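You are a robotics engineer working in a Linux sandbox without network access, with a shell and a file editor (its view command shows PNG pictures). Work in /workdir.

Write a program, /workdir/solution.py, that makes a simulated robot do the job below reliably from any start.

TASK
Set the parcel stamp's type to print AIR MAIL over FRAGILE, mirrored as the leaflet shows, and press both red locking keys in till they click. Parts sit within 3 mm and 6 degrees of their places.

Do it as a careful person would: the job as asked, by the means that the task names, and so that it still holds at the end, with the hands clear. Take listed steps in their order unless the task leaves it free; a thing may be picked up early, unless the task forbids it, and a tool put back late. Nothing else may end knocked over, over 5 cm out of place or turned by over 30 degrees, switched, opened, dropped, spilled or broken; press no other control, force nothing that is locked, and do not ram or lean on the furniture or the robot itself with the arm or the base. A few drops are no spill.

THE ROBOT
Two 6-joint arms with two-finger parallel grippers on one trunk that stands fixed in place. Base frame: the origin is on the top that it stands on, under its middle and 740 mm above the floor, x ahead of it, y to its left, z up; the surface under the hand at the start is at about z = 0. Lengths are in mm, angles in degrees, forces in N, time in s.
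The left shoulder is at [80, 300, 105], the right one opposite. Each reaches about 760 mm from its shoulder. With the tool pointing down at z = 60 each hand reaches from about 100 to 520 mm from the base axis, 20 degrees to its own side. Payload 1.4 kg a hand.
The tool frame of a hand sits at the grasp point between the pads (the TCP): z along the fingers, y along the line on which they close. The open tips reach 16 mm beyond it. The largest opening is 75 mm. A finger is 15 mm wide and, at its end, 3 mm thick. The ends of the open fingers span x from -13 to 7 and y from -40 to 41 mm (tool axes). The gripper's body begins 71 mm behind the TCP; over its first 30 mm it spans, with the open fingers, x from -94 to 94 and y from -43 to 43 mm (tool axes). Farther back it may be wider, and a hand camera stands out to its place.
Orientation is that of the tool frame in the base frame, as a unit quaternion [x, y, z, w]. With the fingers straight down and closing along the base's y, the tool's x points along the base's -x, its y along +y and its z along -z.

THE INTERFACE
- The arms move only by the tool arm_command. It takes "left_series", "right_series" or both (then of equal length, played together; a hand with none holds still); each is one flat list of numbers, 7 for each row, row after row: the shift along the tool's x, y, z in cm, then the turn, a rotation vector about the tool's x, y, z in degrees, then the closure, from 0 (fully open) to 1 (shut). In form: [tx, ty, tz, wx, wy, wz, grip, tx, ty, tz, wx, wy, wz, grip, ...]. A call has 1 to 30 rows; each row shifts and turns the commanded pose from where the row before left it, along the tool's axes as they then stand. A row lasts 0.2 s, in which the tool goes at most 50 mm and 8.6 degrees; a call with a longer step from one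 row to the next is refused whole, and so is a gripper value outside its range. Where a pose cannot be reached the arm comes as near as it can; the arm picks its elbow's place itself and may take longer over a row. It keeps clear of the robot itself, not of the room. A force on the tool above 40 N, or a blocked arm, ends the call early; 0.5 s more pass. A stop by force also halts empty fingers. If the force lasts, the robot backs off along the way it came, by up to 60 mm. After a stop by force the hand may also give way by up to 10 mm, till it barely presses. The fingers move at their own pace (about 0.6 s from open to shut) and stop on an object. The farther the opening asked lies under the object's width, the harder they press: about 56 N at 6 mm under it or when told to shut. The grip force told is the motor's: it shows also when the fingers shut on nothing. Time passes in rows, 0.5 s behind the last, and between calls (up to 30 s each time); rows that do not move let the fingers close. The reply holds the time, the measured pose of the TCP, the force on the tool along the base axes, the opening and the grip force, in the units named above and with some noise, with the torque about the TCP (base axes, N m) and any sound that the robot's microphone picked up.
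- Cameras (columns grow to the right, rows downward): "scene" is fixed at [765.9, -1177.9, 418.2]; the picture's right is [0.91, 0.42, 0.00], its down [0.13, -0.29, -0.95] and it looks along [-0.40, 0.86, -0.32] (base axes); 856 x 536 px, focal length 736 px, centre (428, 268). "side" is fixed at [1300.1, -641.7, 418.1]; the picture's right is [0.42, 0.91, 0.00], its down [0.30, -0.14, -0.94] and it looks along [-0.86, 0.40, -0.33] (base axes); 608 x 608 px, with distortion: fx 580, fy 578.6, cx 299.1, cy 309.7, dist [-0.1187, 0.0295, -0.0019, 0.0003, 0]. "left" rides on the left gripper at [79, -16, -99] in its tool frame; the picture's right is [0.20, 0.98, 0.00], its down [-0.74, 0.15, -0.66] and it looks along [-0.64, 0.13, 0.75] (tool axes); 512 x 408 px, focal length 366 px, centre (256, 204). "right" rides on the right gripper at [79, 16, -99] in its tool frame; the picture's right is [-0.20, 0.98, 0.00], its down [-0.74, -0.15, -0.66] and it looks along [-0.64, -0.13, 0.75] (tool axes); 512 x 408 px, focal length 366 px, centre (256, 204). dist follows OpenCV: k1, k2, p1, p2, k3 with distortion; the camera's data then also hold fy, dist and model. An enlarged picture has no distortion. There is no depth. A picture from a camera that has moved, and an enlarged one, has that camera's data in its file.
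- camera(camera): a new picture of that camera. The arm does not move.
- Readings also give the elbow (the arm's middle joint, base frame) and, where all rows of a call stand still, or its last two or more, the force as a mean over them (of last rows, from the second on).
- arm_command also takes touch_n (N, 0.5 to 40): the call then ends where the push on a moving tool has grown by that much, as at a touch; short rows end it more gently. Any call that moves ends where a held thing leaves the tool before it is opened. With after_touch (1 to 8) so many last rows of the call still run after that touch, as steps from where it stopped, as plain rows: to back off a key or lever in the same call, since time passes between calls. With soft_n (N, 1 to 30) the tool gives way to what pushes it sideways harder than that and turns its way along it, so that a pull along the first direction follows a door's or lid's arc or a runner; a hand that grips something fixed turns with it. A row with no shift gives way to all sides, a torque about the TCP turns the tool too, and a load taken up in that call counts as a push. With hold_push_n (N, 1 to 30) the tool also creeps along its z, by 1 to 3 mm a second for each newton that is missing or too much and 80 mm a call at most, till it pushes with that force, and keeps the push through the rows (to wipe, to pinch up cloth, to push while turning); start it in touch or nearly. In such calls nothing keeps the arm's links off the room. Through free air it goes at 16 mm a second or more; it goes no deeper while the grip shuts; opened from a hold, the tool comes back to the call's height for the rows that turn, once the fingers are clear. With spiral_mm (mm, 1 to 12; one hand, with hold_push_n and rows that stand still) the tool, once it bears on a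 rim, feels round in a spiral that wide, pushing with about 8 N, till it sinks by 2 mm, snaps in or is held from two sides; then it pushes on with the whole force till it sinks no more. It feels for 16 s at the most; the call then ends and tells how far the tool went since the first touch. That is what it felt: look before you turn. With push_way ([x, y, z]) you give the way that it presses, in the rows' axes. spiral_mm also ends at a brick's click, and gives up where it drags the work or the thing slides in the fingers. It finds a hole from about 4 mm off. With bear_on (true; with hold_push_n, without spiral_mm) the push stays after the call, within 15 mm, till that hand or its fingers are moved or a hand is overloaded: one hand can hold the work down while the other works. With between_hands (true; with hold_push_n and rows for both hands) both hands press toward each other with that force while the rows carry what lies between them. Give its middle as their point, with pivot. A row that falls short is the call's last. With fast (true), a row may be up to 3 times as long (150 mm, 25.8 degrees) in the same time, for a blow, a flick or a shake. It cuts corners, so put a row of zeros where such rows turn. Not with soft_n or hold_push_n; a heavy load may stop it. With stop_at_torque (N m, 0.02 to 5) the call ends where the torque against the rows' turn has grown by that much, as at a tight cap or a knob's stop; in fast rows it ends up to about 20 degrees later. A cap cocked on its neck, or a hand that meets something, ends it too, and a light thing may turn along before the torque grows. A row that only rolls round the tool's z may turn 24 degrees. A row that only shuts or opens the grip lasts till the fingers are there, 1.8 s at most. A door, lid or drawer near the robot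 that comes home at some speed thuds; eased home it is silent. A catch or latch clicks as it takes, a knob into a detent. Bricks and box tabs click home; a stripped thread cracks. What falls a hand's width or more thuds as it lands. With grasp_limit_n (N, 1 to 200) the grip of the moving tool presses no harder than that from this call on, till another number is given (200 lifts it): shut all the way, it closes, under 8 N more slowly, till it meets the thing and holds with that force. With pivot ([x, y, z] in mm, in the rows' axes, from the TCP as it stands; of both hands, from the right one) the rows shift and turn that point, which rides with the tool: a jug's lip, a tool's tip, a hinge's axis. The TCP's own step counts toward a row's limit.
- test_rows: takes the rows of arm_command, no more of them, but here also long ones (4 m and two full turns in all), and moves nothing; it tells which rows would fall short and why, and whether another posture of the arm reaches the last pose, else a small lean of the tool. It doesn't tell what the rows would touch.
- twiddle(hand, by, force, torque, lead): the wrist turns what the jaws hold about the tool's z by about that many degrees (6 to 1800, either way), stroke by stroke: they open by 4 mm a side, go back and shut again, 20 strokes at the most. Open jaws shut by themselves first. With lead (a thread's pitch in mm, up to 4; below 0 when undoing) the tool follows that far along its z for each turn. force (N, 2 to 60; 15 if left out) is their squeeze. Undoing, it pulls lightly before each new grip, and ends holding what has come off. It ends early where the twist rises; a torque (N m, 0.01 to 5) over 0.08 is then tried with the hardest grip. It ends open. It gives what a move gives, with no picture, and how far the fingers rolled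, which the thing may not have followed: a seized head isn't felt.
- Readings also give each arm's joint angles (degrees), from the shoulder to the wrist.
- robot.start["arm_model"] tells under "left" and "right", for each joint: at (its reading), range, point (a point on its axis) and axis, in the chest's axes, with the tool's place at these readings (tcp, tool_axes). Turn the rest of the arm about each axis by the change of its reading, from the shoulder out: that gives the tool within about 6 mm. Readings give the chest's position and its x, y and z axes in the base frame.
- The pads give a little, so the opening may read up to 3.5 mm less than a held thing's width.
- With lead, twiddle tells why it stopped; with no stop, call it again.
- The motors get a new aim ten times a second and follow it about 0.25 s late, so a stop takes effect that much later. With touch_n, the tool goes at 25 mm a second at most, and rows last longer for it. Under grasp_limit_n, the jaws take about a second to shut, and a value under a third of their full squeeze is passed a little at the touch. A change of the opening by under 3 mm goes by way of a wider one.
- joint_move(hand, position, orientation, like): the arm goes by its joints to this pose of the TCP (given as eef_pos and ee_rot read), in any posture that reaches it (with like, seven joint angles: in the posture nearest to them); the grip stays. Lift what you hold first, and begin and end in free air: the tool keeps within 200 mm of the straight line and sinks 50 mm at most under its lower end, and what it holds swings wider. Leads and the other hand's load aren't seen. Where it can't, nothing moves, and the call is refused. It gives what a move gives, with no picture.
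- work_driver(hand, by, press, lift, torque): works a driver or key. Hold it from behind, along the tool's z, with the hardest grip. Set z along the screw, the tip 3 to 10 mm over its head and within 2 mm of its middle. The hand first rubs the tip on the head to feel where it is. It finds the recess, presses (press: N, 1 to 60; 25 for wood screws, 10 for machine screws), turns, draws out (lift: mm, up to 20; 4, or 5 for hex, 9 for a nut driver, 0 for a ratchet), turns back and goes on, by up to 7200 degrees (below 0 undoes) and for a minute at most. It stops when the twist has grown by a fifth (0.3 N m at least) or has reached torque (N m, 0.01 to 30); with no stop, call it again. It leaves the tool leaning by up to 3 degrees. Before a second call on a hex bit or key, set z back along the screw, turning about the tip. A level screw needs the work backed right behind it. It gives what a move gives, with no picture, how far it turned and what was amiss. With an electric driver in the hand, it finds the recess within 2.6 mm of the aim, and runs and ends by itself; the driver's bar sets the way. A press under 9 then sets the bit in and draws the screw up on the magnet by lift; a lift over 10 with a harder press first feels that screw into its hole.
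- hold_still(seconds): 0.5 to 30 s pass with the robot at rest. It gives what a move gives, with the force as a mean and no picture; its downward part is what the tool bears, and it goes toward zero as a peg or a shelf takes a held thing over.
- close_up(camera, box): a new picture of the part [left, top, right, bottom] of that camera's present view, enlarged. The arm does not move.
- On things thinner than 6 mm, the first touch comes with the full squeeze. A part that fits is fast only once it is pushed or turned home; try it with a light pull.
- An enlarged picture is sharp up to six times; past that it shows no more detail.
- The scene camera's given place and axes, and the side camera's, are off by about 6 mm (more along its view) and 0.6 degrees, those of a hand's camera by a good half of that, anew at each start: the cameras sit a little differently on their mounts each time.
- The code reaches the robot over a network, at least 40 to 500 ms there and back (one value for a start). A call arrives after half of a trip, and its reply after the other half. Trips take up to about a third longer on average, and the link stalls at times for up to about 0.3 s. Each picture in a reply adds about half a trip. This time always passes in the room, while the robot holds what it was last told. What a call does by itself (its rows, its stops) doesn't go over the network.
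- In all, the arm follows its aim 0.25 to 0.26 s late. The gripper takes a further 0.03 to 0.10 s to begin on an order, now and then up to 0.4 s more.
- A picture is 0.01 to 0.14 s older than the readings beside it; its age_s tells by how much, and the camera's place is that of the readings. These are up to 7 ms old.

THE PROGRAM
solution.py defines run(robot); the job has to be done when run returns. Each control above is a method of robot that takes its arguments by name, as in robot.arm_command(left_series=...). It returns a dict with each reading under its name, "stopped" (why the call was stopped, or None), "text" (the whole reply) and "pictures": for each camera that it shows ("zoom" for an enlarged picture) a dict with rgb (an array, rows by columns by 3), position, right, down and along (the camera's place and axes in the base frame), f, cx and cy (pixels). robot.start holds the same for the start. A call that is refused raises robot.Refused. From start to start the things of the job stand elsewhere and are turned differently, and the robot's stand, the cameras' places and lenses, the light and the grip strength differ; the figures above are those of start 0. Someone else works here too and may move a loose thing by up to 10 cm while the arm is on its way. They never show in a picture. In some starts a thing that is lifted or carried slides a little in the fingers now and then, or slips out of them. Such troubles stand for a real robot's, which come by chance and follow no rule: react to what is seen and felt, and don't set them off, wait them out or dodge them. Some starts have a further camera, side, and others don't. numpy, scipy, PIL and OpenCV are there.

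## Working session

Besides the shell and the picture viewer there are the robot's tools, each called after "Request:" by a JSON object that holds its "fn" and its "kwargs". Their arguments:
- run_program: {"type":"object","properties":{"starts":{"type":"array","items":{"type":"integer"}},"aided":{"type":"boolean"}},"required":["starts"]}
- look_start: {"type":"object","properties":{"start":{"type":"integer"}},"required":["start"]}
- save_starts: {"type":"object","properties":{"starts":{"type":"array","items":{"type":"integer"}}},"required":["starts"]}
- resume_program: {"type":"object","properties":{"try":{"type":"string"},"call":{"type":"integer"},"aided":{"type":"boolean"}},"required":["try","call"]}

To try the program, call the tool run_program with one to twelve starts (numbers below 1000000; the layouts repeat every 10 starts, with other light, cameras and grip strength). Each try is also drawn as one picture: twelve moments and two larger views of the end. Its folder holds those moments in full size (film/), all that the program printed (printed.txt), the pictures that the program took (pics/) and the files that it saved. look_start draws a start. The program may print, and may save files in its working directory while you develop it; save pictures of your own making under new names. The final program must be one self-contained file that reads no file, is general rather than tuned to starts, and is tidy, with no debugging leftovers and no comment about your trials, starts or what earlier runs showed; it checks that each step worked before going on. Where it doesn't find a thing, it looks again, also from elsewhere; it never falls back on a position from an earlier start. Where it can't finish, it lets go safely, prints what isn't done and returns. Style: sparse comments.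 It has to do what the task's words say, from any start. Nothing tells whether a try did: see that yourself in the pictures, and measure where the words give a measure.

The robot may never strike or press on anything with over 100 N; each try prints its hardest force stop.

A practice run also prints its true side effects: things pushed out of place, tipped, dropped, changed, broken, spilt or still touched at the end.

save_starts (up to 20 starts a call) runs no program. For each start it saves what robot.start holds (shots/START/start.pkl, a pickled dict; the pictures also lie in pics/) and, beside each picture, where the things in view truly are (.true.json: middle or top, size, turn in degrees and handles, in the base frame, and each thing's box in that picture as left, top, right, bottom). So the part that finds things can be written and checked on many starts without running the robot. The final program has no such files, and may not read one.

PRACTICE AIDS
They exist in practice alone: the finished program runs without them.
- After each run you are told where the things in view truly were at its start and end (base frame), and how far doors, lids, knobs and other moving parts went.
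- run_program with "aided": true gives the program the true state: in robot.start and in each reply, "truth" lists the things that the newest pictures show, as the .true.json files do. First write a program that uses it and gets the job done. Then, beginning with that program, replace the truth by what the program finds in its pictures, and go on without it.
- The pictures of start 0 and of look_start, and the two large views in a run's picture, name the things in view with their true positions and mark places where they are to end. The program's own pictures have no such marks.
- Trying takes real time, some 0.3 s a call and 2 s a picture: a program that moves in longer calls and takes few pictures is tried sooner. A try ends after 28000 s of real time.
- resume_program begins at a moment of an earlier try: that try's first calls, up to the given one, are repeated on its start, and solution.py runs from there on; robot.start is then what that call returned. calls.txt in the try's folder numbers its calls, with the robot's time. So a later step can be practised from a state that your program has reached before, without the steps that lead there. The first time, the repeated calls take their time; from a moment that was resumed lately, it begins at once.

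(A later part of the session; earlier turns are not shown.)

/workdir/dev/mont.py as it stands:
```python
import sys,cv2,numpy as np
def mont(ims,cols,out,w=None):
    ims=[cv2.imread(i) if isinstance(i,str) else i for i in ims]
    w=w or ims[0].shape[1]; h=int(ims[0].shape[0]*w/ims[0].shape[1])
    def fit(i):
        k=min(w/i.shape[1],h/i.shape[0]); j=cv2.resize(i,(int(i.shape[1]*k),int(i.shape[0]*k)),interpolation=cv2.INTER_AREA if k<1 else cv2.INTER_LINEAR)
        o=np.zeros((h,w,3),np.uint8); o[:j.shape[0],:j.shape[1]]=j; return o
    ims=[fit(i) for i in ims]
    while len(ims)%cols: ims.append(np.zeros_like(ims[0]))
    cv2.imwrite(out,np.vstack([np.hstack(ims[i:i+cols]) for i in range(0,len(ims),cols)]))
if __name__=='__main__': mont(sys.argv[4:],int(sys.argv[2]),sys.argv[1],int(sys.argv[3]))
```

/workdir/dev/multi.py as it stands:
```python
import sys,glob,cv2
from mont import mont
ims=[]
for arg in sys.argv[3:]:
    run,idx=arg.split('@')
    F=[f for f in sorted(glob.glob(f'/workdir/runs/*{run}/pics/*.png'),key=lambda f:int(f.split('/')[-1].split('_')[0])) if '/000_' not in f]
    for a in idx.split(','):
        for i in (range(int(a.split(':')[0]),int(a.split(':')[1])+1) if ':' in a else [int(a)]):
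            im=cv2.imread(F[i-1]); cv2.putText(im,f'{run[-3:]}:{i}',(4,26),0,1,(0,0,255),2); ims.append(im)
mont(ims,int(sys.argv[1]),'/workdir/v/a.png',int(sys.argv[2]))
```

Request:
{"fn": "run_program", "kwargs": {"starts": [100,101,102,103,104,105,106,107,108,109]}}

```text
start 100: the program ran to its end; ended at 1825 s after 1279 calls; force stops 0; side effects: none; picture: runs/051_start100/film.png
truly, at the start (base frame, mm): letter a type block middle [100.0, -38.0, 12.0], turned -82.0 degrees; letter a type block middle [325.0, 181.0, 12.0], turned 74.0 degrees; letter a type block middle [253.0, -107.0, 21.0], turned -69.0 degrees; letter i type block middle [236.0, -297.0, 12.0], turned 5.0 degrees; letter i type block middle [384.0, -64.0, 12.0], turned 125.0 degrees; letter i type block middle [363.0, -385.0, 12.0], turned 8.0 degrees; letter r type block middle [736.0, -264.0, 12.0], turned -28.0 degrees; letter r type block middle [354.0, -463.0, 12.0], turned 149.0 degrees; blank type block middle [416.0, -588.0, 11.0], turned -126.0 degrees; letter m type block middle [330.0, -331.0, 12.0], turned 155.0 degrees; letter l type block middle [457.0, -196.0, 12.0], turned -30.0 degrees; letter l type block middle [612.0, -231.0, 12.0], turned -49.0 degrees; letter f type block middle [64.0, -161.0, 12.0], turned -7.0 degrees; letter g type block middle [65.0, -82.0, 12.0], turned -13.0 degrees; letter e type block middle [142.0, 84.0, 12.0], turned -81.0 degrees; locking key middle [508.0, -342.0, 10.0], turned -2.0 degrees
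truly, at the end (base frame, mm): letter a type block middle [386.0, -224.0, 80.0], turned -45.0 degrees; letter a type block middle [388.0, -282.0, 80.0], turned -45.0 degrees; letter a type block middle [444.0, -283.0, 80.0], turned -45.0 degrees; letter i type block middle [375.0, -213.0, 80.0], turned -45.0 degrees; letter i type block middle [364.0, -258.0, 80.0], turned 135.0 degrees; letter i type block middle [433.0, -271.0, 80.0], turned -45.0 degrees; letter r type block middle [399.0, -293.0, 80.0], turned -45.0 degrees; letter r type block middle [421.0, -260.0, 80.0], turned -45.0 degrees; blank type block middle [409.0, -247.0, 79.0], turned -46.0 degrees; letter m type block middle [398.0, -236.0, 80.0], turned -45.0 degrees; letter l type block middle [363.0, -202.0, 80.0], turned -45.0 degrees; letter l type block middle [353.0, -246.0, 80.0], turned -45.0 degrees; letter f type block middle [411.0, -304.0, 80.0], turned -45.0 degrees; letter g type block middle [376.0, -270.0, 80.0], turned -42.0 degrees; letter e type block middle [341.0, -235.0, 80.0], turned -45.0 degrees; locking key middle [353.0, -191.0, 78.0], turned -45.0 degrees
END [9, 8] [True, True] clicks 2 setbacks 17

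start 101: the program ran to its end; ended at 1636 s after 1082 calls; force stops 0; side effects: none; picture: runs/051_start101/film.png
truly, at the start (base frame, mm): letter a type block middle [233.0, 146.0, 12.0], turned -30.0 degrees; letter a type block middle [373.0, -110.0, 12.0], turned 35.0 degrees; letter a type block middle [190.0, -348.0, 12.0], turned 138.0 degrees; letter i type block middle [307.0, -130.0, 12.0], turned 113.0 degrees; letter i type block middle [66.0, -88.0, 12.0], turned -75.0 degrees; letter i type block middle [275.0, -288.0, 12.0], turned -112.0 degrees; letter r type block middle [384.0, -473.0, 12.0], turned -6.0 degrees; letter r type block middle [470.0, -241.0, 12.0], turned -114.0 degrees; blank type block middle [423.0, -437.0, 11.0], turned -64.0 degrees; letter m type block middle [557.0, -299.0, 12.0], turned 178.0 degrees; letter l type block middle [719.0, -268.0, 12.0], turned -13.0 degrees; letter l type block middle [574.0, -237.0, 12.0], turned 107.0 degrees; letter f type block middle [497.0, -131.0, 12.0], turned -9.0 degrees; letter g type block middle [423.0, -157.0, 12.0], turned -164.0 degrees; letter e type block middle [393.0, -64.0, 12.0], turned -85.0 degrees; locking key middle [497.0, -370.0, 10.0], turned -104.0 degrees
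truly, at the end (base frame, mm): letter a type block middle [388.0, -281.0, 80.0], turned -45.0 degrees; letter a type block middle [444.0, -282.0, 80.0], turned -45.0 degrees; letter a type block middle [387.0, -224.0, 80.0], turned -45.0 degrees; letter i type block middle [376.0, -212.0, 80.0], turned -45.0 degrees; letter i type block middle [364.0, -257.0, 80.0], turned 135.0 degrees; letter i type block middle [433.0, -270.0, 80.0], turned 135.0 degrees; letter r type block middle [422.0, -259.0, 80.0], turned -45.0 degrees; letter r type block middle [400.0, -292.0, 80.0], turned -45.0 degrees; blank type block middle [410.0, -247.0, 79.0], turned -44.0 degrees; letter m type block middle [398.0, -235.0, 80.0], turned -45.0 degrees; letter l type block middle [353.0, -246.0, 80.0], turned -45.0 degrees; letter l type block middle [364.0, -201.0, 80.0], turned -45.0 degrees; letter f type block middle [411.0, -304.0, 80.0], turned -45.0 degrees; letter g type block middle [376.0, -268.0, 80.0], turned -45.0 degrees; letter e type block middle [342.0, -234.0, 80.0], turned -45.0 degrees; locking key middle [331.0, -224.0, 78.0], turned -45.0 degrees
END [9, 8] [True, True] clicks 2 setbacks 2

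start 102: the program ran to its end; ended at 1779 s after 1257 calls; force stops 0; side effects: none; picture: runs/051_start102/film.png
truly, at the start (base frame, mm): letter a type block middle [349.0, 30.0, 12.0], turned 157.0 degrees; letter a type block middle [334.0, -106.0, 12.0], turned 34.0 degrees; letter a type block middle [137.0, -168.0, 12.0], turned -65.0 degrees; letter i type block middle [267.0, -306.0, 12.0], turned -128.0 degrees; letter i type block middle [278.0, -172.0, 12.0], turned 158.0 degrees; letter i type block middle [364.0, -364.0, 12.0], turned 33.0 degrees; letter r type block middle [763.0, -520.0, 12.0], turned 51.0 degrees; letter r type block middle [428.0, -580.0, 12.0], turned -161.0 degrees; blank type block middle [369.0, -578.0, 11.0], turned -72.0 degrees; letter m type block middle [589.0, -278.0, 12.0], turned -148.0 degrees; letter l type block middle [312.0, -397.0, 12.0], turned 35.0 degrees; letter l type block middle [545.0, -291.0, 12.0], turned -41.0 degrees; letter f type block middle [463.0, -92.0, 12.0], turned -50.0 degrees; letter g type block middle [473.0, -187.0, 12.0], turned -91.0 degrees; letter e type block middle [128.0, 12.0, 12.0], turned -47.0 degrees; locking key middle [494.0, -360.0, 10.0], turned -108.0 degrees
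truly, at the end (base frame, mm): letter a type block middle [387.0, -280.0, 80.0], turned -46.0 degrees; letter a type block middle [444.0, -281.0, 80.0], turned -45.0 degrees; letter a type block middle [387.0, -224.0, 80.0], turned -45.0 degrees; letter i type block middle [375.0, -213.0, 80.0], turned 135.0 degrees; letter i type block middle [365.0, -257.0, 80.0], turned 135.0 degrees; letter i type block middle [432.0, -270.0, 80.0], turned -45.0 degrees; letter r type block middle [399.0, -291.0, 80.0], turned -46.0 degrees; letter r type block middle [421.0, -258.0, 80.0], turned -45.0 degrees; blank type block middle [409.0, -247.0, 79.0], turned -45.0 degrees; letter m type block middle [398.0, -235.0, 80.0], turned -45.0 degrees; letter l type block middle [364.0, -201.0, 80.0], turned -45.0 degrees; letter l type block middle [353.0, -246.0, 80.0], turned -45.0 degrees; letter f type block middle [410.0, -303.0, 80.0], turned -45.0 degrees; letter g type block middle [376.0, -268.0, 80.0], turned -46.0 degrees; letter e type block middle [342.0, -235.0, 80.0], turned -45.0 degrees; locking key middle [353.0, -191.0, 78.0], turned 135.0 degrees
END [9, 8] [True, True] clicks 3 setbacks 6

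start 103: the program ran to its end; ended at 1427 s after 1267 calls; force stops 0; side effects: none; picture: runs/051_start103/film.png
truly, at the start (base frame, mm): letter a type block middle [284.0, -174.0, 12.0], turned -60.0 degrees; letter a type block middle [230.0, -187.0, 12.0], turned -129.0 degrees; letter a type block middle [352.0, -179.0, 12.0], turned -128.0 degrees; letter i type block middle [165.0, -451.0, 12.0], turned 31.0 degrees; letter i type block middle [220.0, 13.0, 12.0], turned -70.0 degrees; letter i type block middle [130.0, 58.0, 12.0], turned -124.0 degrees; letter r type block middle [662.0, -556.0, 12.0], turned 134.0 degrees; letter r type block middle [339.0, -627.0, 12.0], turned -105.0 degrees; blank type block middle [213.0, -396.0, 11.0], turned -75.0 degrees; letter m type block middle [349.0, -473.0, 12.0], turned 29.0 degrees; letter l type block middle [483.0, -290.0, 12.0], turned 83.0 degrees; letter l type block middle [387.0, -244.0, 12.0], turned 130.0 degrees; letter f type block middle [290.0, 3.0, 12.0], turned -21.0 degrees; letter g type block middle [254.0, -39.0, 12.0], turned -142.0 degrees; letter e type block middle [321.0, -108.0, 12.0], turned 76.0 degrees; locking key middle [395.0, -575.0, 10.0], turned -69.0 degrees
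truly, at the end (base frame, mm): letter a type block middle [315.0, -295.0, 80.0], turned -45.0 degrees; letter a type block middle [317.0, -353.0, 80.0], turned -45.0 degrees; letter a type block middle [373.0, -353.0, 80.0], turned -45.0 degrees; letter i type block middle [362.0, -342.0, 80.0], turned 135.0 degrees; letter i type block middle [304.0, -284.0, 80.0], turned 135.0 degrees; letter i type block middle [294.0, -328.0, 80.0], turned 135.0 degrees; letter r type block middle [328.0, -364.0, 80.0], turned -45.0 degrees; letter r type block middle [350.0, -330.0, 80.0], turned -45.0 degrees; blank type block middle [338.0, -318.0, 79.0], turned -45.0 degrees; letter m type block middle [326.0, -307.0, 80.0], turned -45.0 degrees; letter l type block middle [282.0, -317.0, 80.0], turned -45.0 degrees; letter l type block middle [293.0, -273.0, 80.0], turned -45.0 degrees; letter f type block middle [340.0, -375.0, 80.0], turned -45.0 degrees; letter g type block middle [305.0, -340.0, 80.0], turned -45.0 degrees; letter e type block middle [271.0, -306.0, 80.0], turned -45.0 degrees; locking key middle [260.0, -295.0, 78.0], turned -45.0 degrees
END [9, 8] [True, True] clicks 2 setbacks 7

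start 104: the program ran to its end; ended at 1587 s after 1211 calls; force stops 0; side effects: none; picture: runs/051_start104/film.png
truly, at the start (base frame, mm): letter a type block middle [498.0, -216.0, 12.0], turned -64.0 degrees; letter a type block middle [438.0, -171.0, 12.0], turned 53.0 degrees; letter a type block middle [553.0, -229.0, 12.0], turned 66.0 degrees; letter i type block middle [260.0, -195.0, 12.0], turned 177.0 degrees; letter i type block middle [179.0, -217.0, 12.0], turned -110.0 degrees; letter i type block middle [110.0, -216.0, 12.0], turned -132.0 degrees; letter r type block middle [534.0, -371.0, 12.0], turned 110.0 degrees; letter r type block middle [329.0, -327.0, 12.0], turned -49.0 degrees; blank type block middle [784.0, -253.0, 11.0], turned -161.0 degrees; letter m type block middle [461.0, -495.0, 12.0], turned -28.0 degrees; letter l type block middle [314.0, -131.0, 12.0], turned 163.0 degrees; letter l type block middle [547.0, -290.0, 12.0], turned -179.0 degrees; letter f type block middle [139.0, 69.0, 12.0], turned -7.0 degrees; letter g type block middle [498.0, -90.0, 12.0], turned 147.0 degrees; letter e type block middle [210.0, -297.0, 12.0], turned 179.0 degrees; locking key middle [756.0, -370.0, 10.0], turned 81.0 degrees
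truly, at the end (base frame, mm): letter a type block middle [387.0, -224.0, 80.0], turned -45.0 degrees; letter a type block middle [445.0, -283.0, 80.0], turned -45.0 degrees; letter a type block middle [389.0, -282.0, 80.0], turned -45.0 degrees; letter i type block middle [434.0, -271.0, 80.0], turned 135.0 degrees; letter i type block middle [376.0, -213.0, 80.0], turned -45.0 degrees; letter i type block middle [110.0, -216.0, 12.0], turned -132.0 degrees; letter r type block middle [401.0, -293.0, 80.0], turned -45.0 degrees; letter r type block middle [423.0, -260.0, 80.0], turned -45.0 degrees; blank type block middle [410.0, -247.0, 79.0], turned 135.0 degrees; letter m type block middle [399.0, -236.0, 80.0], turned -45.0 degrees; letter l type block middle [364.0, -202.0, 80.0], turned -45.0 degrees; letter l type block middle [547.0, -290.0, 12.0], turned -179.0 degrees; letter f type block middle [412.0, -305.0, 80.0], turned -45.0 degrees; letter g type block middle [377.0, -270.0, 80.0], turned -45.0 degrees; letter e type block middle [210.0, -297.0, 12.0], turned 179.0 degrees; locking key middle [756.0, -370.0, 10.0], turned 81.0 degrees
Not done: no I is to be found.
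Row 2 still lacks: I, L, E, key.
END [9, 4] [True, False] clicks 1 setbacks 6

start 105: the program ran to its end; ended at 1909 s after 1305 calls; force stops 0; side effects: none; picture: runs/051_start105/film.png
truly, at the start (base frame, mm): letter a type block middle [346.0, -35.0, 12.0], turned 9.0 degrees; letter a type block middle [461.0, -182.0, 12.0], turned 28.0 degrees; letter a type block middle [254.0, -335.0, 12.0], turned -66.0 degrees; letter i type block middle [359.0, 42.0, 12.0], turned -74.0 degrees; letter i type block middle [272.0, 27.0, 12.0], turned -41.0 degrees; letter i type block middle [255.0, -253.0, 12.0], turned -10.0 degrees; letter r type block middle [497.0, -236.0, 12.0], turned 163.0 degrees; letter r type block middle [400.0, -464.0, 12.0], turned -103.0 degrees; blank type block middle [747.0, -307.0, 11.0], turned -46.0 degrees; letter m type block middle [505.0, -464.0, 8.0], turned -137.0 degrees; letter l type block middle [651.0, -584.0, 8.0], turned 102.0 degrees; letter l type block middle [611.0, -241.0, 12.0], turned 113.0 degrees; letter f type block middle [204.0, 94.0, 12.0], turned -129.0 degrees; letter g type block middle [224.0, -156.0, 10.0], turned -127.0 degrees; letter e type block middle [369.0, -81.0, 12.0], turned -82.0 degrees; locking key middle [535.0, -539.0, 10.0], turned -15.0 degrees
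truly, at the end (base frame, mm): letter a type block middle [388.0, -281.0, 80.0], turned -45.0 degrees; letter a type block middle [387.0, -224.0, 80.0], turned -45.0 degrees; letter a type block middle [444.0, -282.0, 80.0], turned -45.0 degrees; letter i type block middle [364.0, -257.0, 80.0], turned 135.0 degrees; letter i type block middle [433.0, -271.0, 80.0], turned 135.0 degrees; letter i type block middle [375.0, -213.0, 80.0], turned -45.0 degrees; letter r type block middle [422.0, -260.0, 80.0], turned -45.0 degrees; letter r type block middle [400.0, -292.0, 80.0], turned -45.0 degrees; blank type block middle [409.0, -247.0, 79.0], turned 135.0 degrees; letter m type block middle [398.0, -235.0, 80.0], turned -45.0 degrees; letter l type block middle [364.0, -201.0, 80.0], turned -45.0 degrees; letter l type block middle [353.0, -246.0, 80.0], turned -45.0 degrees; letter f type block middle [411.0, -304.0, 80.0], turned -45.0 degrees; letter g type block middle [376.0, -269.0, 80.0], turned -45.0 degrees; letter e type block middle [342.0, -234.0, 80.0], turned -45.0 degrees; locking key middle [331.0, -224.0, 78.0], turned -45.0 degrees
END [9, 8] [True, True] clicks 2 setbacks 4

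start 106: the program ran to its end; ended at 1362 s after 1091 calls; force stops 0; side effects: none; picture: runs/051_start106/film.png
truly, at the start (base frame, mm): letter a type block middle [474.0, -158.0, 12.0], turned 106.0 degrees; letter a type block middle [92.0, 90.0, 12.0], turned -106.0 degrees; letter a type block middle [129.0, -201.0, 12.0], turned -35.0 degrees; letter i type block middle [265.0, 62.0, 12.0], turned 43.0 degrees; letter i type block middle [263.0, -338.0, 12.0], turned -5.0 degrees; letter i type block middle [164.0, 29.0, 8.0], turned -58.0 degrees; letter r type block middle [543.0, -606.0, 12.0], turned 90.0 degrees; letter r type block middle [578.0, -371.0, 21.0], turned -3.0 degrees; blank type block middle [491.0, -553.0, 11.0], turned 119.0 degrees; letter m type block middle [580.0, -298.0, 12.0], turned -143.0 degrees; letter l type block middle [322.0, -356.0, 12.0], turned -7.0 degrees; letter l type block middle [696.0, -244.0, 12.0], turned -10.0 degrees; letter f type block middle [407.0, -128.0, 12.0], turned -135.0 degrees; letter g type block middle [360.0, -121.0, 12.0], turned 56.0 degrees; letter e type block middle [263.0, -263.0, 12.0], turned -154.0 degrees; locking key middle [363.0, -434.0, 10.0], turned -155.0 degrees
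truly, at the end (base frame, mm): letter a type block middle [444.0, -282.0, 80.0], turned -45.0 degrees; letter a type block middle [388.0, -281.0, 80.0], turned -45.0 degrees; letter a type block middle [386.0, -224.0, 80.0], turned -45.0 degrees; letter i type block middle [375.0, -213.0, 80.0], turned -45.0 degrees; letter i type block middle [433.0, -271.0, 80.0], turned -45.0 degrees; letter i type block middle [365.0, -257.0, 80.0], turned -45.0 degrees; letter r type block middle [400.0, -292.0, 80.0], turned -45.0 degrees; letter r type block middle [421.0, -260.0, 80.0], turned -45.0 degrees; blank type block middle [409.0, -247.0, 79.0], turned 136.0 degrees; letter m type block middle [398.0, -235.0, 80.0], turned -45.0 degrees; letter l type block middle [364.0, -201.0, 80.0], turned -45.0 degrees; letter l type block middle [353.0, -246.0, 80.0], turned -45.0 degrees; letter f type block middle [411.0, -304.0, 80.0], turned -45.0 degrees; letter g type block middle [376.0, -269.0, 80.0], turned -45.0 degrees; letter e type block middle [342.0, -235.0, 80.0], turned -45.0 degrees; locking key middle [353.0, -191.0, 78.0], turned 135.0 degrees
END [9, 8] [True, True] clicks 2 setbacks 0

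start 107: the program ran to its end; ended at 1036 s after 695 calls; force stops 1, the hardest at 40 N; side effects: ts g0 is still touched; picture: runs/051_start107/film.png
truly, at the start (base frame, mm): letter a type block middle [295.0, -121.0, 12.0], turned -149.0 degrees; letter a type block middle [261.0, -380.0, 12.0], turned -102.0 degrees; letter a type block middle [221.0, -310.0, 12.0], turned -49.0 degrees; letter i type block middle [123.0, 94.0, 12.0], turned -42.0 degrees; letter i type block middle [393.0, -105.0, 12.0], turned -28.0 degrees; letter i type block middle [44.0, -140.0, 12.0], turned 131.0 degrees; letter r type block middle [450.0, -316.0, 12.0], turned 12.0 degrees; letter r type block middle [533.0, -254.0, 12.0], turned -10.0 degrees; blank type block middle [618.0, -291.0, 11.0], turned -83.0 degrees; letter m type block middle [466.0, -132.0, 12.0], turned 143.0 degrees; letter l type block middle [358.0, -389.0, 12.0], turned 64.0 degrees; letter l type block middle [404.0, -186.0, 12.0], turned 89.0 degrees; letter f type block middle [366.0, -145.0, 12.0], turned -50.0 degrees; letter g type block middle [79.0, 62.0, 12.0], turned 134.0 degrees; letter e type block middle [47.0, -114.0, 10.0], turned -26.0 degrees; locking key middle [622.0, -608.0, 10.0], turned 3.0 degrees
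truly, at the end (base frame, mm): letter a type block middle [316.0, -226.0, 80.0], turned -45.0 degrees; letter a type block middle [317.0, -283.0, 80.0], turned -45.0 degrees; letter a type block middle [374.0, -284.0, 80.0], turned -45.0 degrees; letter i type block middle [123.0, 94.0, 12.0], turned -42.0 degrees; letter i type block middle [363.0, -272.0, 80.0], turned -45.0 degrees; letter i type block middle [305.0, -214.0, 80.0], turned -45.0 degrees; letter r type block middle [351.0, -261.0, 80.0], turned -45.0 degrees; letter r type block middle [329.0, -294.0, 80.0], turned -45.0 degrees; blank type block middle [339.0, -248.0, 79.0], turned -45.0 degrees; letter m type block middle [327.0, -237.0, 80.0], turned -45.0 degrees; letter l type block middle [358.0, -389.0, 12.0], turned 64.0 degrees; letter l type block middle [293.0, -203.0, 80.0], turned -45.0 degrees; letter f type block middle [341.0, -305.0, 80.0], turned -45.0 degrees; letter g type block middle [22.0, 104.0, 129.0], turned -17.0 degrees; letter e type block middle [46.0, -114.0, 10.0], turned -27.0 degrees; locking key middle [622.0, -608.0, 10.0], turned 3.0 degrees
Not done: the G of row 2 cannot be set.
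The hand is not withdrawn.
Row 2 still lacks: G, I, L, E, key.
END [9, 3] [True, False] clicks 1 setbacks 2

start 108: the program ran to its end; ended at 961 s after 655 calls; force stops 0; side effects: none; picture: runs/051_start108/film.png
truly, at the start (base frame, mm): letter a type block middle [415.0, -71.0, 12.0], turned -22.0 degrees; letter a type block middle [153.0, -152.0, 12.0], turned -106.0 degrees; letter a type block middle [318.0, -151.0, 12.0], turned -139.0 degrees; letter i type block middle [368.0, -201.0, 12.0], turned -166.0 degrees; letter i type block middle [497.0, 5.0, 12.0], turned -29.0 degrees; letter i type block middle [207.0, -164.0, 12.0], turned -138.0 degrees; letter r type block middle [320.0, -463.0, 12.0], turned -59.0 degrees; letter r type block middle [364.0, -406.0, 12.0], turned 76.0 degrees; blank type block middle [315.0, -198.0, 11.0], turned -89.0 degrees; letter m type block middle [369.0, -246.0, 12.0], turned -160.0 degrees; letter l type block middle [398.0, -368.0, 12.0], turned -172.0 degrees; letter l type block middle [202.0, -445.0, 12.0], turned -120.0 degrees; letter f type block middle [126.0, 95.0, 10.0], turned -102.0 degrees; letter g type block middle [467.0, -35.0, 12.0], turned 124.0 degrees; letter e type block middle [422.0, -16.0, 12.0], turned 137.0 degrees; locking key middle [87.0, -647.0, 10.0], turned -35.0 degrees
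truly, at the end (base frame, mm): letter a type block middle [415.0, -71.0, 12.0], turned -22.0 degrees; letter a type block middle [153.0, -152.0, 12.0], turned -106.0 degrees; letter a type block middle [265.0, -365.0, 80.0], turned -90.0 degrees; letter i type block middle [368.0, -201.0, 12.0], turned -166.0 degrees; letter i type block middle [497.0, 5.0, 12.0], turned -29.0 degrees; letter i type block middle [265.0, -349.0, 80.0], turned -90.0 degrees; letter r type block middle [320.0, -463.0, 12.0], turned -59.0 degrees; letter r type block middle [265.0, -333.0, 80.0], turned -90.0 degrees; blank type block middle [308.0, -234.0, 10.0], turned 0.0 degrees; letter m type block middle [369.0, -246.0, 12.0], turned -160.0 degrees; letter l type block middle [398.0, -368.0, 12.0], turned -172.0 degrees; letter l type block middle [202.0, -445.0, 12.0], turned -120.0 degrees; letter f type block middle [126.0, 95.0, 10.0], turned -102.0 degrees; letter g type block middle [467.0, -35.0, 12.0], turned 124.0 degrees; letter e type block middle [422.0, -16.0, 12.0], turned 137.0 degrees; locking key middle [87.0, -647.0, 10.0], turned -35.0 degrees
Not done: no blank is to be found.
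Row 1 still lacks: blank, M, A, I, L, key.
Row 2 still lacks: F, R, A, G, I, L, E, key.
END [3, 0] [False, False] clicks 0 setbacks 4

start 109: the program ran to its end; ended at 1119 s after 1042 calls; force stops 3, the hardest at 48 N; side effects: none; picture: runs/051_start109/film.png
truly, at the start (base frame, mm): letter a type block middle [130.0, -19.0, 12.0], turned 118.0 degrees; letter a type block middle [145.0, -104.0, 12.0], turned -80.0 degrees; letter a type block middle [125.0, 140.0, 12.0], turned -94.0 degrees; letter i type block middle [259.0, -32.0, 12.0], turned -105.0 degrees; letter i type block middle [139.0, -186.0, 12.0], turned -10.0 degrees; letter i type block middle [346.0, -262.0, 12.0], turned 112.0 degrees; letter r type block middle [417.0, -172.0, 12.0], turned 118.0 degrees; letter r type block middle [409.0, -438.0, 12.0], turned -162.0 degrees; blank type block middle [272.0, -376.0, 11.0], turned -107.0 degrees; letter m type block middle [425.0, -276.0, 12.0], turned 177.0 degrees; letter l type block middle [377.0, -388.0, 12.0], turned 99.0 degrees; letter l type block middle [345.0, -302.0, 12.0], turned 123.0 degrees; letter f type block middle [255.0, 226.0, 12.0], turned 100.0 degrees; letter g type block middle [400.0, -214.0, 12.0], turned 54.0 degrees; letter e type block middle [333.0, -155.0, 12.0], turned -2.0 degrees; locking key middle [274.0, -552.0, 19.0], turned -27.0 degrees
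truly, at the end (base frame, mm): letter a type block middle [264.0, -183.0, 80.0], turned -90.0 degrees; letter a type block middle [264.0, -264.0, 80.0], turned -90.0 degrees; letter a type block middle [225.0, -224.0, 80.0], turned -90.0 degrees; letter i type block middle [225.0, -190.0, 80.0], turned 90.0 degrees; letter i type block middle [264.0, -248.0, 80.0], turned 90.0 degrees; letter i type block middle [264.0, -167.0, 80.0], turned -90.0 degrees; letter r type block middle [264.0, -232.0, 80.0], turned -89.0 degrees; letter r type block middle [225.0, -240.0, 80.0], turned -90.0 degrees; blank type block middle [264.0, -215.0, 79.0], turned -90.0 degrees; letter m type block middle [264.0, -199.0, 80.0], turned -90.0 degrees; letter l type block middle [225.0, -174.0, 80.0], turned -90.0 degrees; letter l type block middle [264.0, -151.0, 80.0], turned -90.0 degrees; letter f type block middle [225.0, -256.0, 80.0], turned -90.0 degrees; letter g type block middle [225.0, -208.0, 80.0], turned -90.0 degrees; letter e type block middle [225.0, -158.0, 80.0], turned -90.0 degrees; locking key middle [225.0, -143.0, 78.0], turned 90.0 degrees
END [9, 8] [True, True] clicks 2 setbacks 2
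```

```bash
cd /workdir/runs; echo == 104; grep -m1 survey 051_start104/notes.txt | cut -c1-800; grep -nE "I@|SETBACK" 051_start104/notes.txt | sed -n '2,$p' | tail -22 | cut -c1-140; echo == 107; tail -n +$(grep -n "find G" 051_start107/notes.txt | head -1 | cut -d: -f1) 051_start107/notes.txt | head -36 | cut -c1-330
```

```text
== 104
[63 c156 24s] survey M@[461, -494, 11] z+ yaw-28 R@[534, -370, 11] z+ yaw110 L@[547, -288, 11] z+ yaw-179 key@[355, -408, 10] z+ yaw9 L@[309, -128, 11] z+ yaw163 F@[134, 82, 11] z+ yaw-7 G@[494, -87, 11] z+ yaw146 E@[207, -293, 11] z+ yaw179 R@[326, -324, 11] z+ yaw-50 T@[628, -457, 20] z+ yaw-45 None@[661, -490, 20] z+ yaw135 I@[253, -194, 11] z+ yaw-4 A@[434, -166, 11] z+ yaw53 A@[495, -211, 11] z+ yaw-65 A@[550, -224, 11] z+ yaw66 None@[784, -249, 11] z+ yaw19 P@[699, -449, 20] z+ yaw-45 key@[754, -365, 10] z+ yaw82 I@[174, -218, 11] z+ yaw70
15:[70 c189 27s] find I I@[253, -194, 11] z+ yaw-4
17:[71 c193 28s] reread True I@[255, -192, 11] z+ yaw-3 -0.2
19:[73 c198 29s] reread True I@[255, -192, 11] z+ yaw-3 -0.1
124:[142 c526 88s] find I I@[174, -218, 11] z+ yaw70
126:[143 c530 88s] reread True I@[172, -216, 12] z+ yaw70 0.8
128:[146 c536 90s] reread True I@[173, -217, 12] z+ yaw70 1.1
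254:[217 c881 120s] !! SETBACK the part is not where it was
262:[224 c900 125s] !! SETBACK the part is not where it was
273:[264 c1020 147s] !! SETBACK the part is not where it was
282:[301 c1124 169s] !! SETBACK the part is out of reach
287:[301 c1124 173s] !! SETBACK the part is out of reach
292:[301 c1124 178s] !! SETBACK the part is out of reach
== 107
[158 c626 66s] find G G@[73, 72, 11] z+ yaw134
[158 c627 66s] plan G rank0 final=True b0.15 p24>24 o25 e1.5 look9
[159 c630 66s] reread True G@[71, 68, 18] z+ yaw135 6.9
[160 c632 66s] plan G rank0 final=True b0.01 p32>32 o25 e1.5 look9
[161 c635 67s] reread True G@[69, 69, 18] z+ yaw135 7.0
[161 c639 67s] STOP stopped in row 1 (right hand): the force on the tool passed its limit at 40 N (the readings are from after the
[161 c641 67s] lose G@[69, 69, 18] z+ yaw135
[161 c641 67s] !! SETBACK the fingers missed the part
[161 c642 67s] recover None
[164 c649 70s] reread True None@[5, 109, 8] x- yaw133 0.0
[164 c649 70s] inspect None@[5, 109, 8] x- yaw133 [(0, -1), (1, -1)]
[165 c652 72s] reread True None@[4, 107, 8] x- yaw133 0.0
[165 c652 72s] inspect None@[4, 107, 8] x- yaw133 [(0, -1), (1, -1)]
[166 c655 74s] reread True None@[2, 109, 8] x- yaw133 0.0
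[166 c655 74s] inspect None@[2, 109, 8] x- yaw133 [(0, -1), (1, -1)]
[167 c658 76s] reread True None@[1, 109, 8] x- yaw133 0.0
[167 c658 76s] inspect None@[1, 109, 8] x- yaw133 [(0, -1), (1, -1)]
[172 c672 79s] find G None@[13, 116, 8] x- yaw-137
[172 c673 81s] plan None rank1 final=False b0.00 p25>25 o36 e2.0 look9
[173 c676 81s] reread True None@[13, 107, 18] x- yaw-137 9.8
[174 c678 82s] plan None rank1 final=False b0.00 p10>10 o36 e2.0 look9
[175 c681 82s] reread True None@[13, 106, 19] x- yaw-138 10.0
[176 c683 82s] plan None rank1 final=False b0.00 p10>10 o36 e2.0 look9
[177 c686 83s] reread True None@[14, 107, 18] x- yaw-137 10.1
[178 c692 83s] check_hold 1.75 22.0 [-2.5  1.1 19.7] [-89.   0.   0.]
[178 c692 83s] ! travel no free way
[178 c692 83s] ! put_down no free way
[178 c692 83s] !! SETBACK no free way
[178 c693 83s] ! travel no free way
[178 c693 83s] ! put_down no free way
[178 c693 83s] ! recover no free way
[178 c694 83s] ! travel no free way
[178 c694 83s] ! put_down no free way
[178 c694 83s] ! recover no free way
[178 c695 83s] ! travel no free way
[178 c695 83s] ! put_down no free way
```

```bash
cd /workdir/runs; echo == 108; tail -n +$(grep -n "find blank" 051_start108/notes.txt | head -1 | cut -d: -f1) 051_start108/notes.txt | head -70 | cut -c1-150; echo == 109;  grep -B8 -A6 "STOP" 051_start109/notes.txt | cut -c1-190
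```

```text
== 108
[110 c306 60s] find blank None@[306, -197, 15] z- yaw92
[110 c307 60s] plan None rank0 final=False b0.91 p-25>48 o25 e1.0 look9
[111 c310 61s] reread True None@[305, -198, 17] z- yaw92 5.9
[112 c312 61s] plan None rank0 final=False b0.91 p-25>48 o25 e0.9 look9
[113 c315 61s] reread True None@[306, -199, 15] z- yaw91 4.0
[113 c321 61s] lose None@[306, -199, 15] z- yaw91
[113 c321 61s] !! SETBACK the fingers missed the part
[113 c322 61s] recover None
[125 c357 71s] find blank None@[502, 21, 11] z+ yaw151
[125 c358 72s] plan None rank1 final=False b0.00 p25>25 o32 e2.0 look9
[125 c358 72s] examine False None@[502, 21, 11] z+ yaw151
[126 c362 74s] reread False None@[502, 21, 11] z+ yaw151 0.0
[126 c362 74s] lose None@[502, 21, 11] z+ yaw151
[127 c363 74s] !! SETBACK the part is not where it was
[127 c364 74s] recover None
[131 c374 77s] find blank None@[497, 7, 11] z+ yaw151
[131 c375 78s] plan None rank1 final=False b0.00 p-20>-20 o36 e1.8 look9
[132 c379 78s] reread True I@[489, 10, 21] z+ yaw152 10.3
[133 c380 78s] reread True G@[460, -32, 21] z+ yaw124 10.0
[135 c382 80s] !! SETBACK the part is not where it was
[135 c383 80s] recover None
[137 c387 81s] stands A True [-0.  -0.1 -0.1] q 0.94
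[138 c388 81s] stands I True [-0.4 -0.1 -0.1] q 0.98
[139 c389 81s] stands R True [-0.6  0.1 -0.2] q 0.91
[139 c389 81s] review [ 235.9 -300.2   76. ] [3, 0] []
[169 c470 98s] stands A True [-0.2 -0.1 -0.3] q 0.98
[170 c471 98s] stands I False [-7.  -0.2 -0.2] q 0.38
[171 c472 99s] stands R True [-0.5 -0.2 -0.1] q 0.92
[173 c476 99s] stands I True [-0.5 -0.1 -0.1] q 0.63
[173 c476 99s] review [ 235.9 -300.2   76. ] [3, 0] []
[202 c555 115s] ! find the search goes on too long
[202 c555 115s] !! SETBACK the search goes on too long
[202 c555 115s] recover None
[210 c580 120s] stands A True [-1.9 -0.2 -0.1] q 0.75
[211 c581 120s] stands I True [-1.9 -0.3 -0.2] q 0.66
[212 c582 121s] stands R True [-2.1  0.1 -0.2] q 0.91
[212 c582 121s] review [ 235.9 -300.2   76. ] [3, 0] []
[236 c655 134s] END
== 109
[192 c765 88s] check_hold 1.67 19.2 [ 0.9  0.7 13.6] [-1.  0. 89.]
[193 c769 88s] check_hold 1.34 19.2 [ 0.9  0.4 13.7] [ 0.  0. 89.]
[194 c770 88s] measure True 0.48 [-0.2  1.7 -3.8] -89.66 side-1
[194 c776 88s] slide -16.1 [-16.8 -19.4  13.7] F [-3.  1.  2.]
[194 c780 88s] press [-16.1 -20. ] h 8.12 [-15.6 -21.8] F 23.7
[194 c784 88s] slide -16.1 [-15.8 -21.5  15.3] F [-1.  0. -1.]
[194 c788 88s] press [-16.1 -21.8] h 7.93 [-14.9 -21.8] F 23.6
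[194 c791 88s] slide -16.1 [-15.8 -18.5  15.2] F [-1.  2. -0.]
[194 c793 88s] STOP stopped in row 7 (right hand): the force on the tool passed its limit at 46 N (the readings are from after the
[194 c793 88s] press [-16.1 -18.2] h 14.93 [-15.2 -18.4] F 6.1
[194 c796 88s] slide -16.1 [-15.4 -25.4  15.1] F [ 2. -2. -2.]
[194 c800 88s] STOP stopped in row 7 (right hand): the force on the tool passed its limit at 48 N (the readings are from after the
[194 c800 88s] press [-16.1 -23.5] h 15.68 [-14.8 -24.8] F 16.6
[194 c802 88s] slide -16.1 [-15.4 -23.9  13.8] F [ 1. -2. 11.]
[194 c804 88s] STOP stopped in row 6 (right hand): the force on the tool passed its limit at 43 N (the readings are from after the
[194 c804 88s] press [-16.1 -16.5] h 9.66 [-14.3 -21.9] F -1.3
[194 c804 88s] !! SETBACK the part does not go into the channel
[195 c808 90s] check_hold 1.64 19.2 [ 0.8  0.8 13.8] [-0. -0. 88.]
[195 c811 90s] put_down I@[143, -9, 11] z+ yaw-105
[197 c815 91s] stands F True [-0.4  0.3  0.2] q 0.89
[198 c816 91s] stands R True [0.1 0.3 0.2] q 0.67
```

```bash
cd /workdir/dev; sed -n '250,282p' ../runs/051_start104/notes.txt | cut -c1-130; sed -n '/^\[10[3-9] /,/^\[110 c306/p' ../runs/051_start108/notes.txt | grep -vE "slide|press|push|measure" | cut -c1-130 | head; python3 multi.py 5 300 051_start107@159,161,162,173,178 051_start108@111,113,114,115,116 051_start109@192,193,194,199,200
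```

```text
[215 c876 118s] find I None@[103, -216, 14] z+ yaw50
[215 c877 119s] plan None rank2 final=False b-0.95 p0>0 o41 e1.4 look9 LOOSE skew27 [ 49. -29. 148.  61.  90.  26.] [-28. 106.]
[216 c880 120s] reread False None@[103, -216, 14] z+ yaw50 3.4
[216 c880 120s] lose None@[103, -216, 14] z+ yaw50
[217 c881 120s] !! SETBACK the part is not where it was
[217 c882 120s] recover None
[220 c889 121s] reread True None@[102, -216, 13] z+ yaw48 2.2
[220 c889 121s] inspect None@[102, -216, 13] z+ yaw48 []
[222 c895 123s] find I None@[102, -216, 13] z+ yaw48
[222 c896 125s] plan None rank2 final=False b-0.84 p-20>-20 o41 e1.4 look9 LOOSE skew25 [ 42.  -5. 139.  65.  84.  17.] [-28. 106.
[223 c899 125s] reread False None@[102, -216, 13] z+ yaw48 2.2
[223 c899 125s] lose None@[102, -216, 13] z+ yaw48
[224 c900 125s] !! SETBACK the part is not where it was
[224 c901 125s] recover None
[232 c925 129s] stands F True [-0.3  0.3  0.1] q 0.94
[233 c926 129s] stands R True [-0.5  0.6  0.3] q 0.69
[234 c927 129s] stands A True [-0.9  0.6  0.3] q 0.65
[235 c928 129s] stands G True [-1.3  0.5  0. ] q 0.83
[235 c928 129s] review [ 382.2 -247.9   76. ] [9, 4] []
[262 c1015 144s] find I None@[103, -214, 11] z+ yaw47
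[262 c1016 146s] plan None rank2 final=False b-0.40 p0>0 o39 e1.4 look9 LOOSE skew14 [ 54. -27. 147.  60.  90.  20.] [-28. 106.]
[263 c1019 147s] reread False None@[103, -214, 11] z+ yaw47 0.0
[263 c1019 147s] lose None@[103, -214, 11] z+ yaw47
[264 c1020 147s] !! SETBACK the part is not where it was
[264 c1021 147s] recover None
[268 c1031 149s] stands F True [-0.2  0.2  0.1] q 0.9
[269 c1032 149s] stands R True [-0.2  0.5  0.3] q 0.69
[270 c1033 149s] stands A True [-0.5  0.6  0.3] q 0.69
[271 c1034 149s] stands G True [-0.7  0.5 -0.1] q 0.81
[271 c1034 149s] review [ 382.2 -247.9   76. ] [9, 4] []
[301 c1124 166s] find I None@[217, -1105, 11] z+ yaw154
[301 c1124 169s] ! plan the part is out of reach
[301 c1124 169s] !! SETBACK the part is out of reach
```

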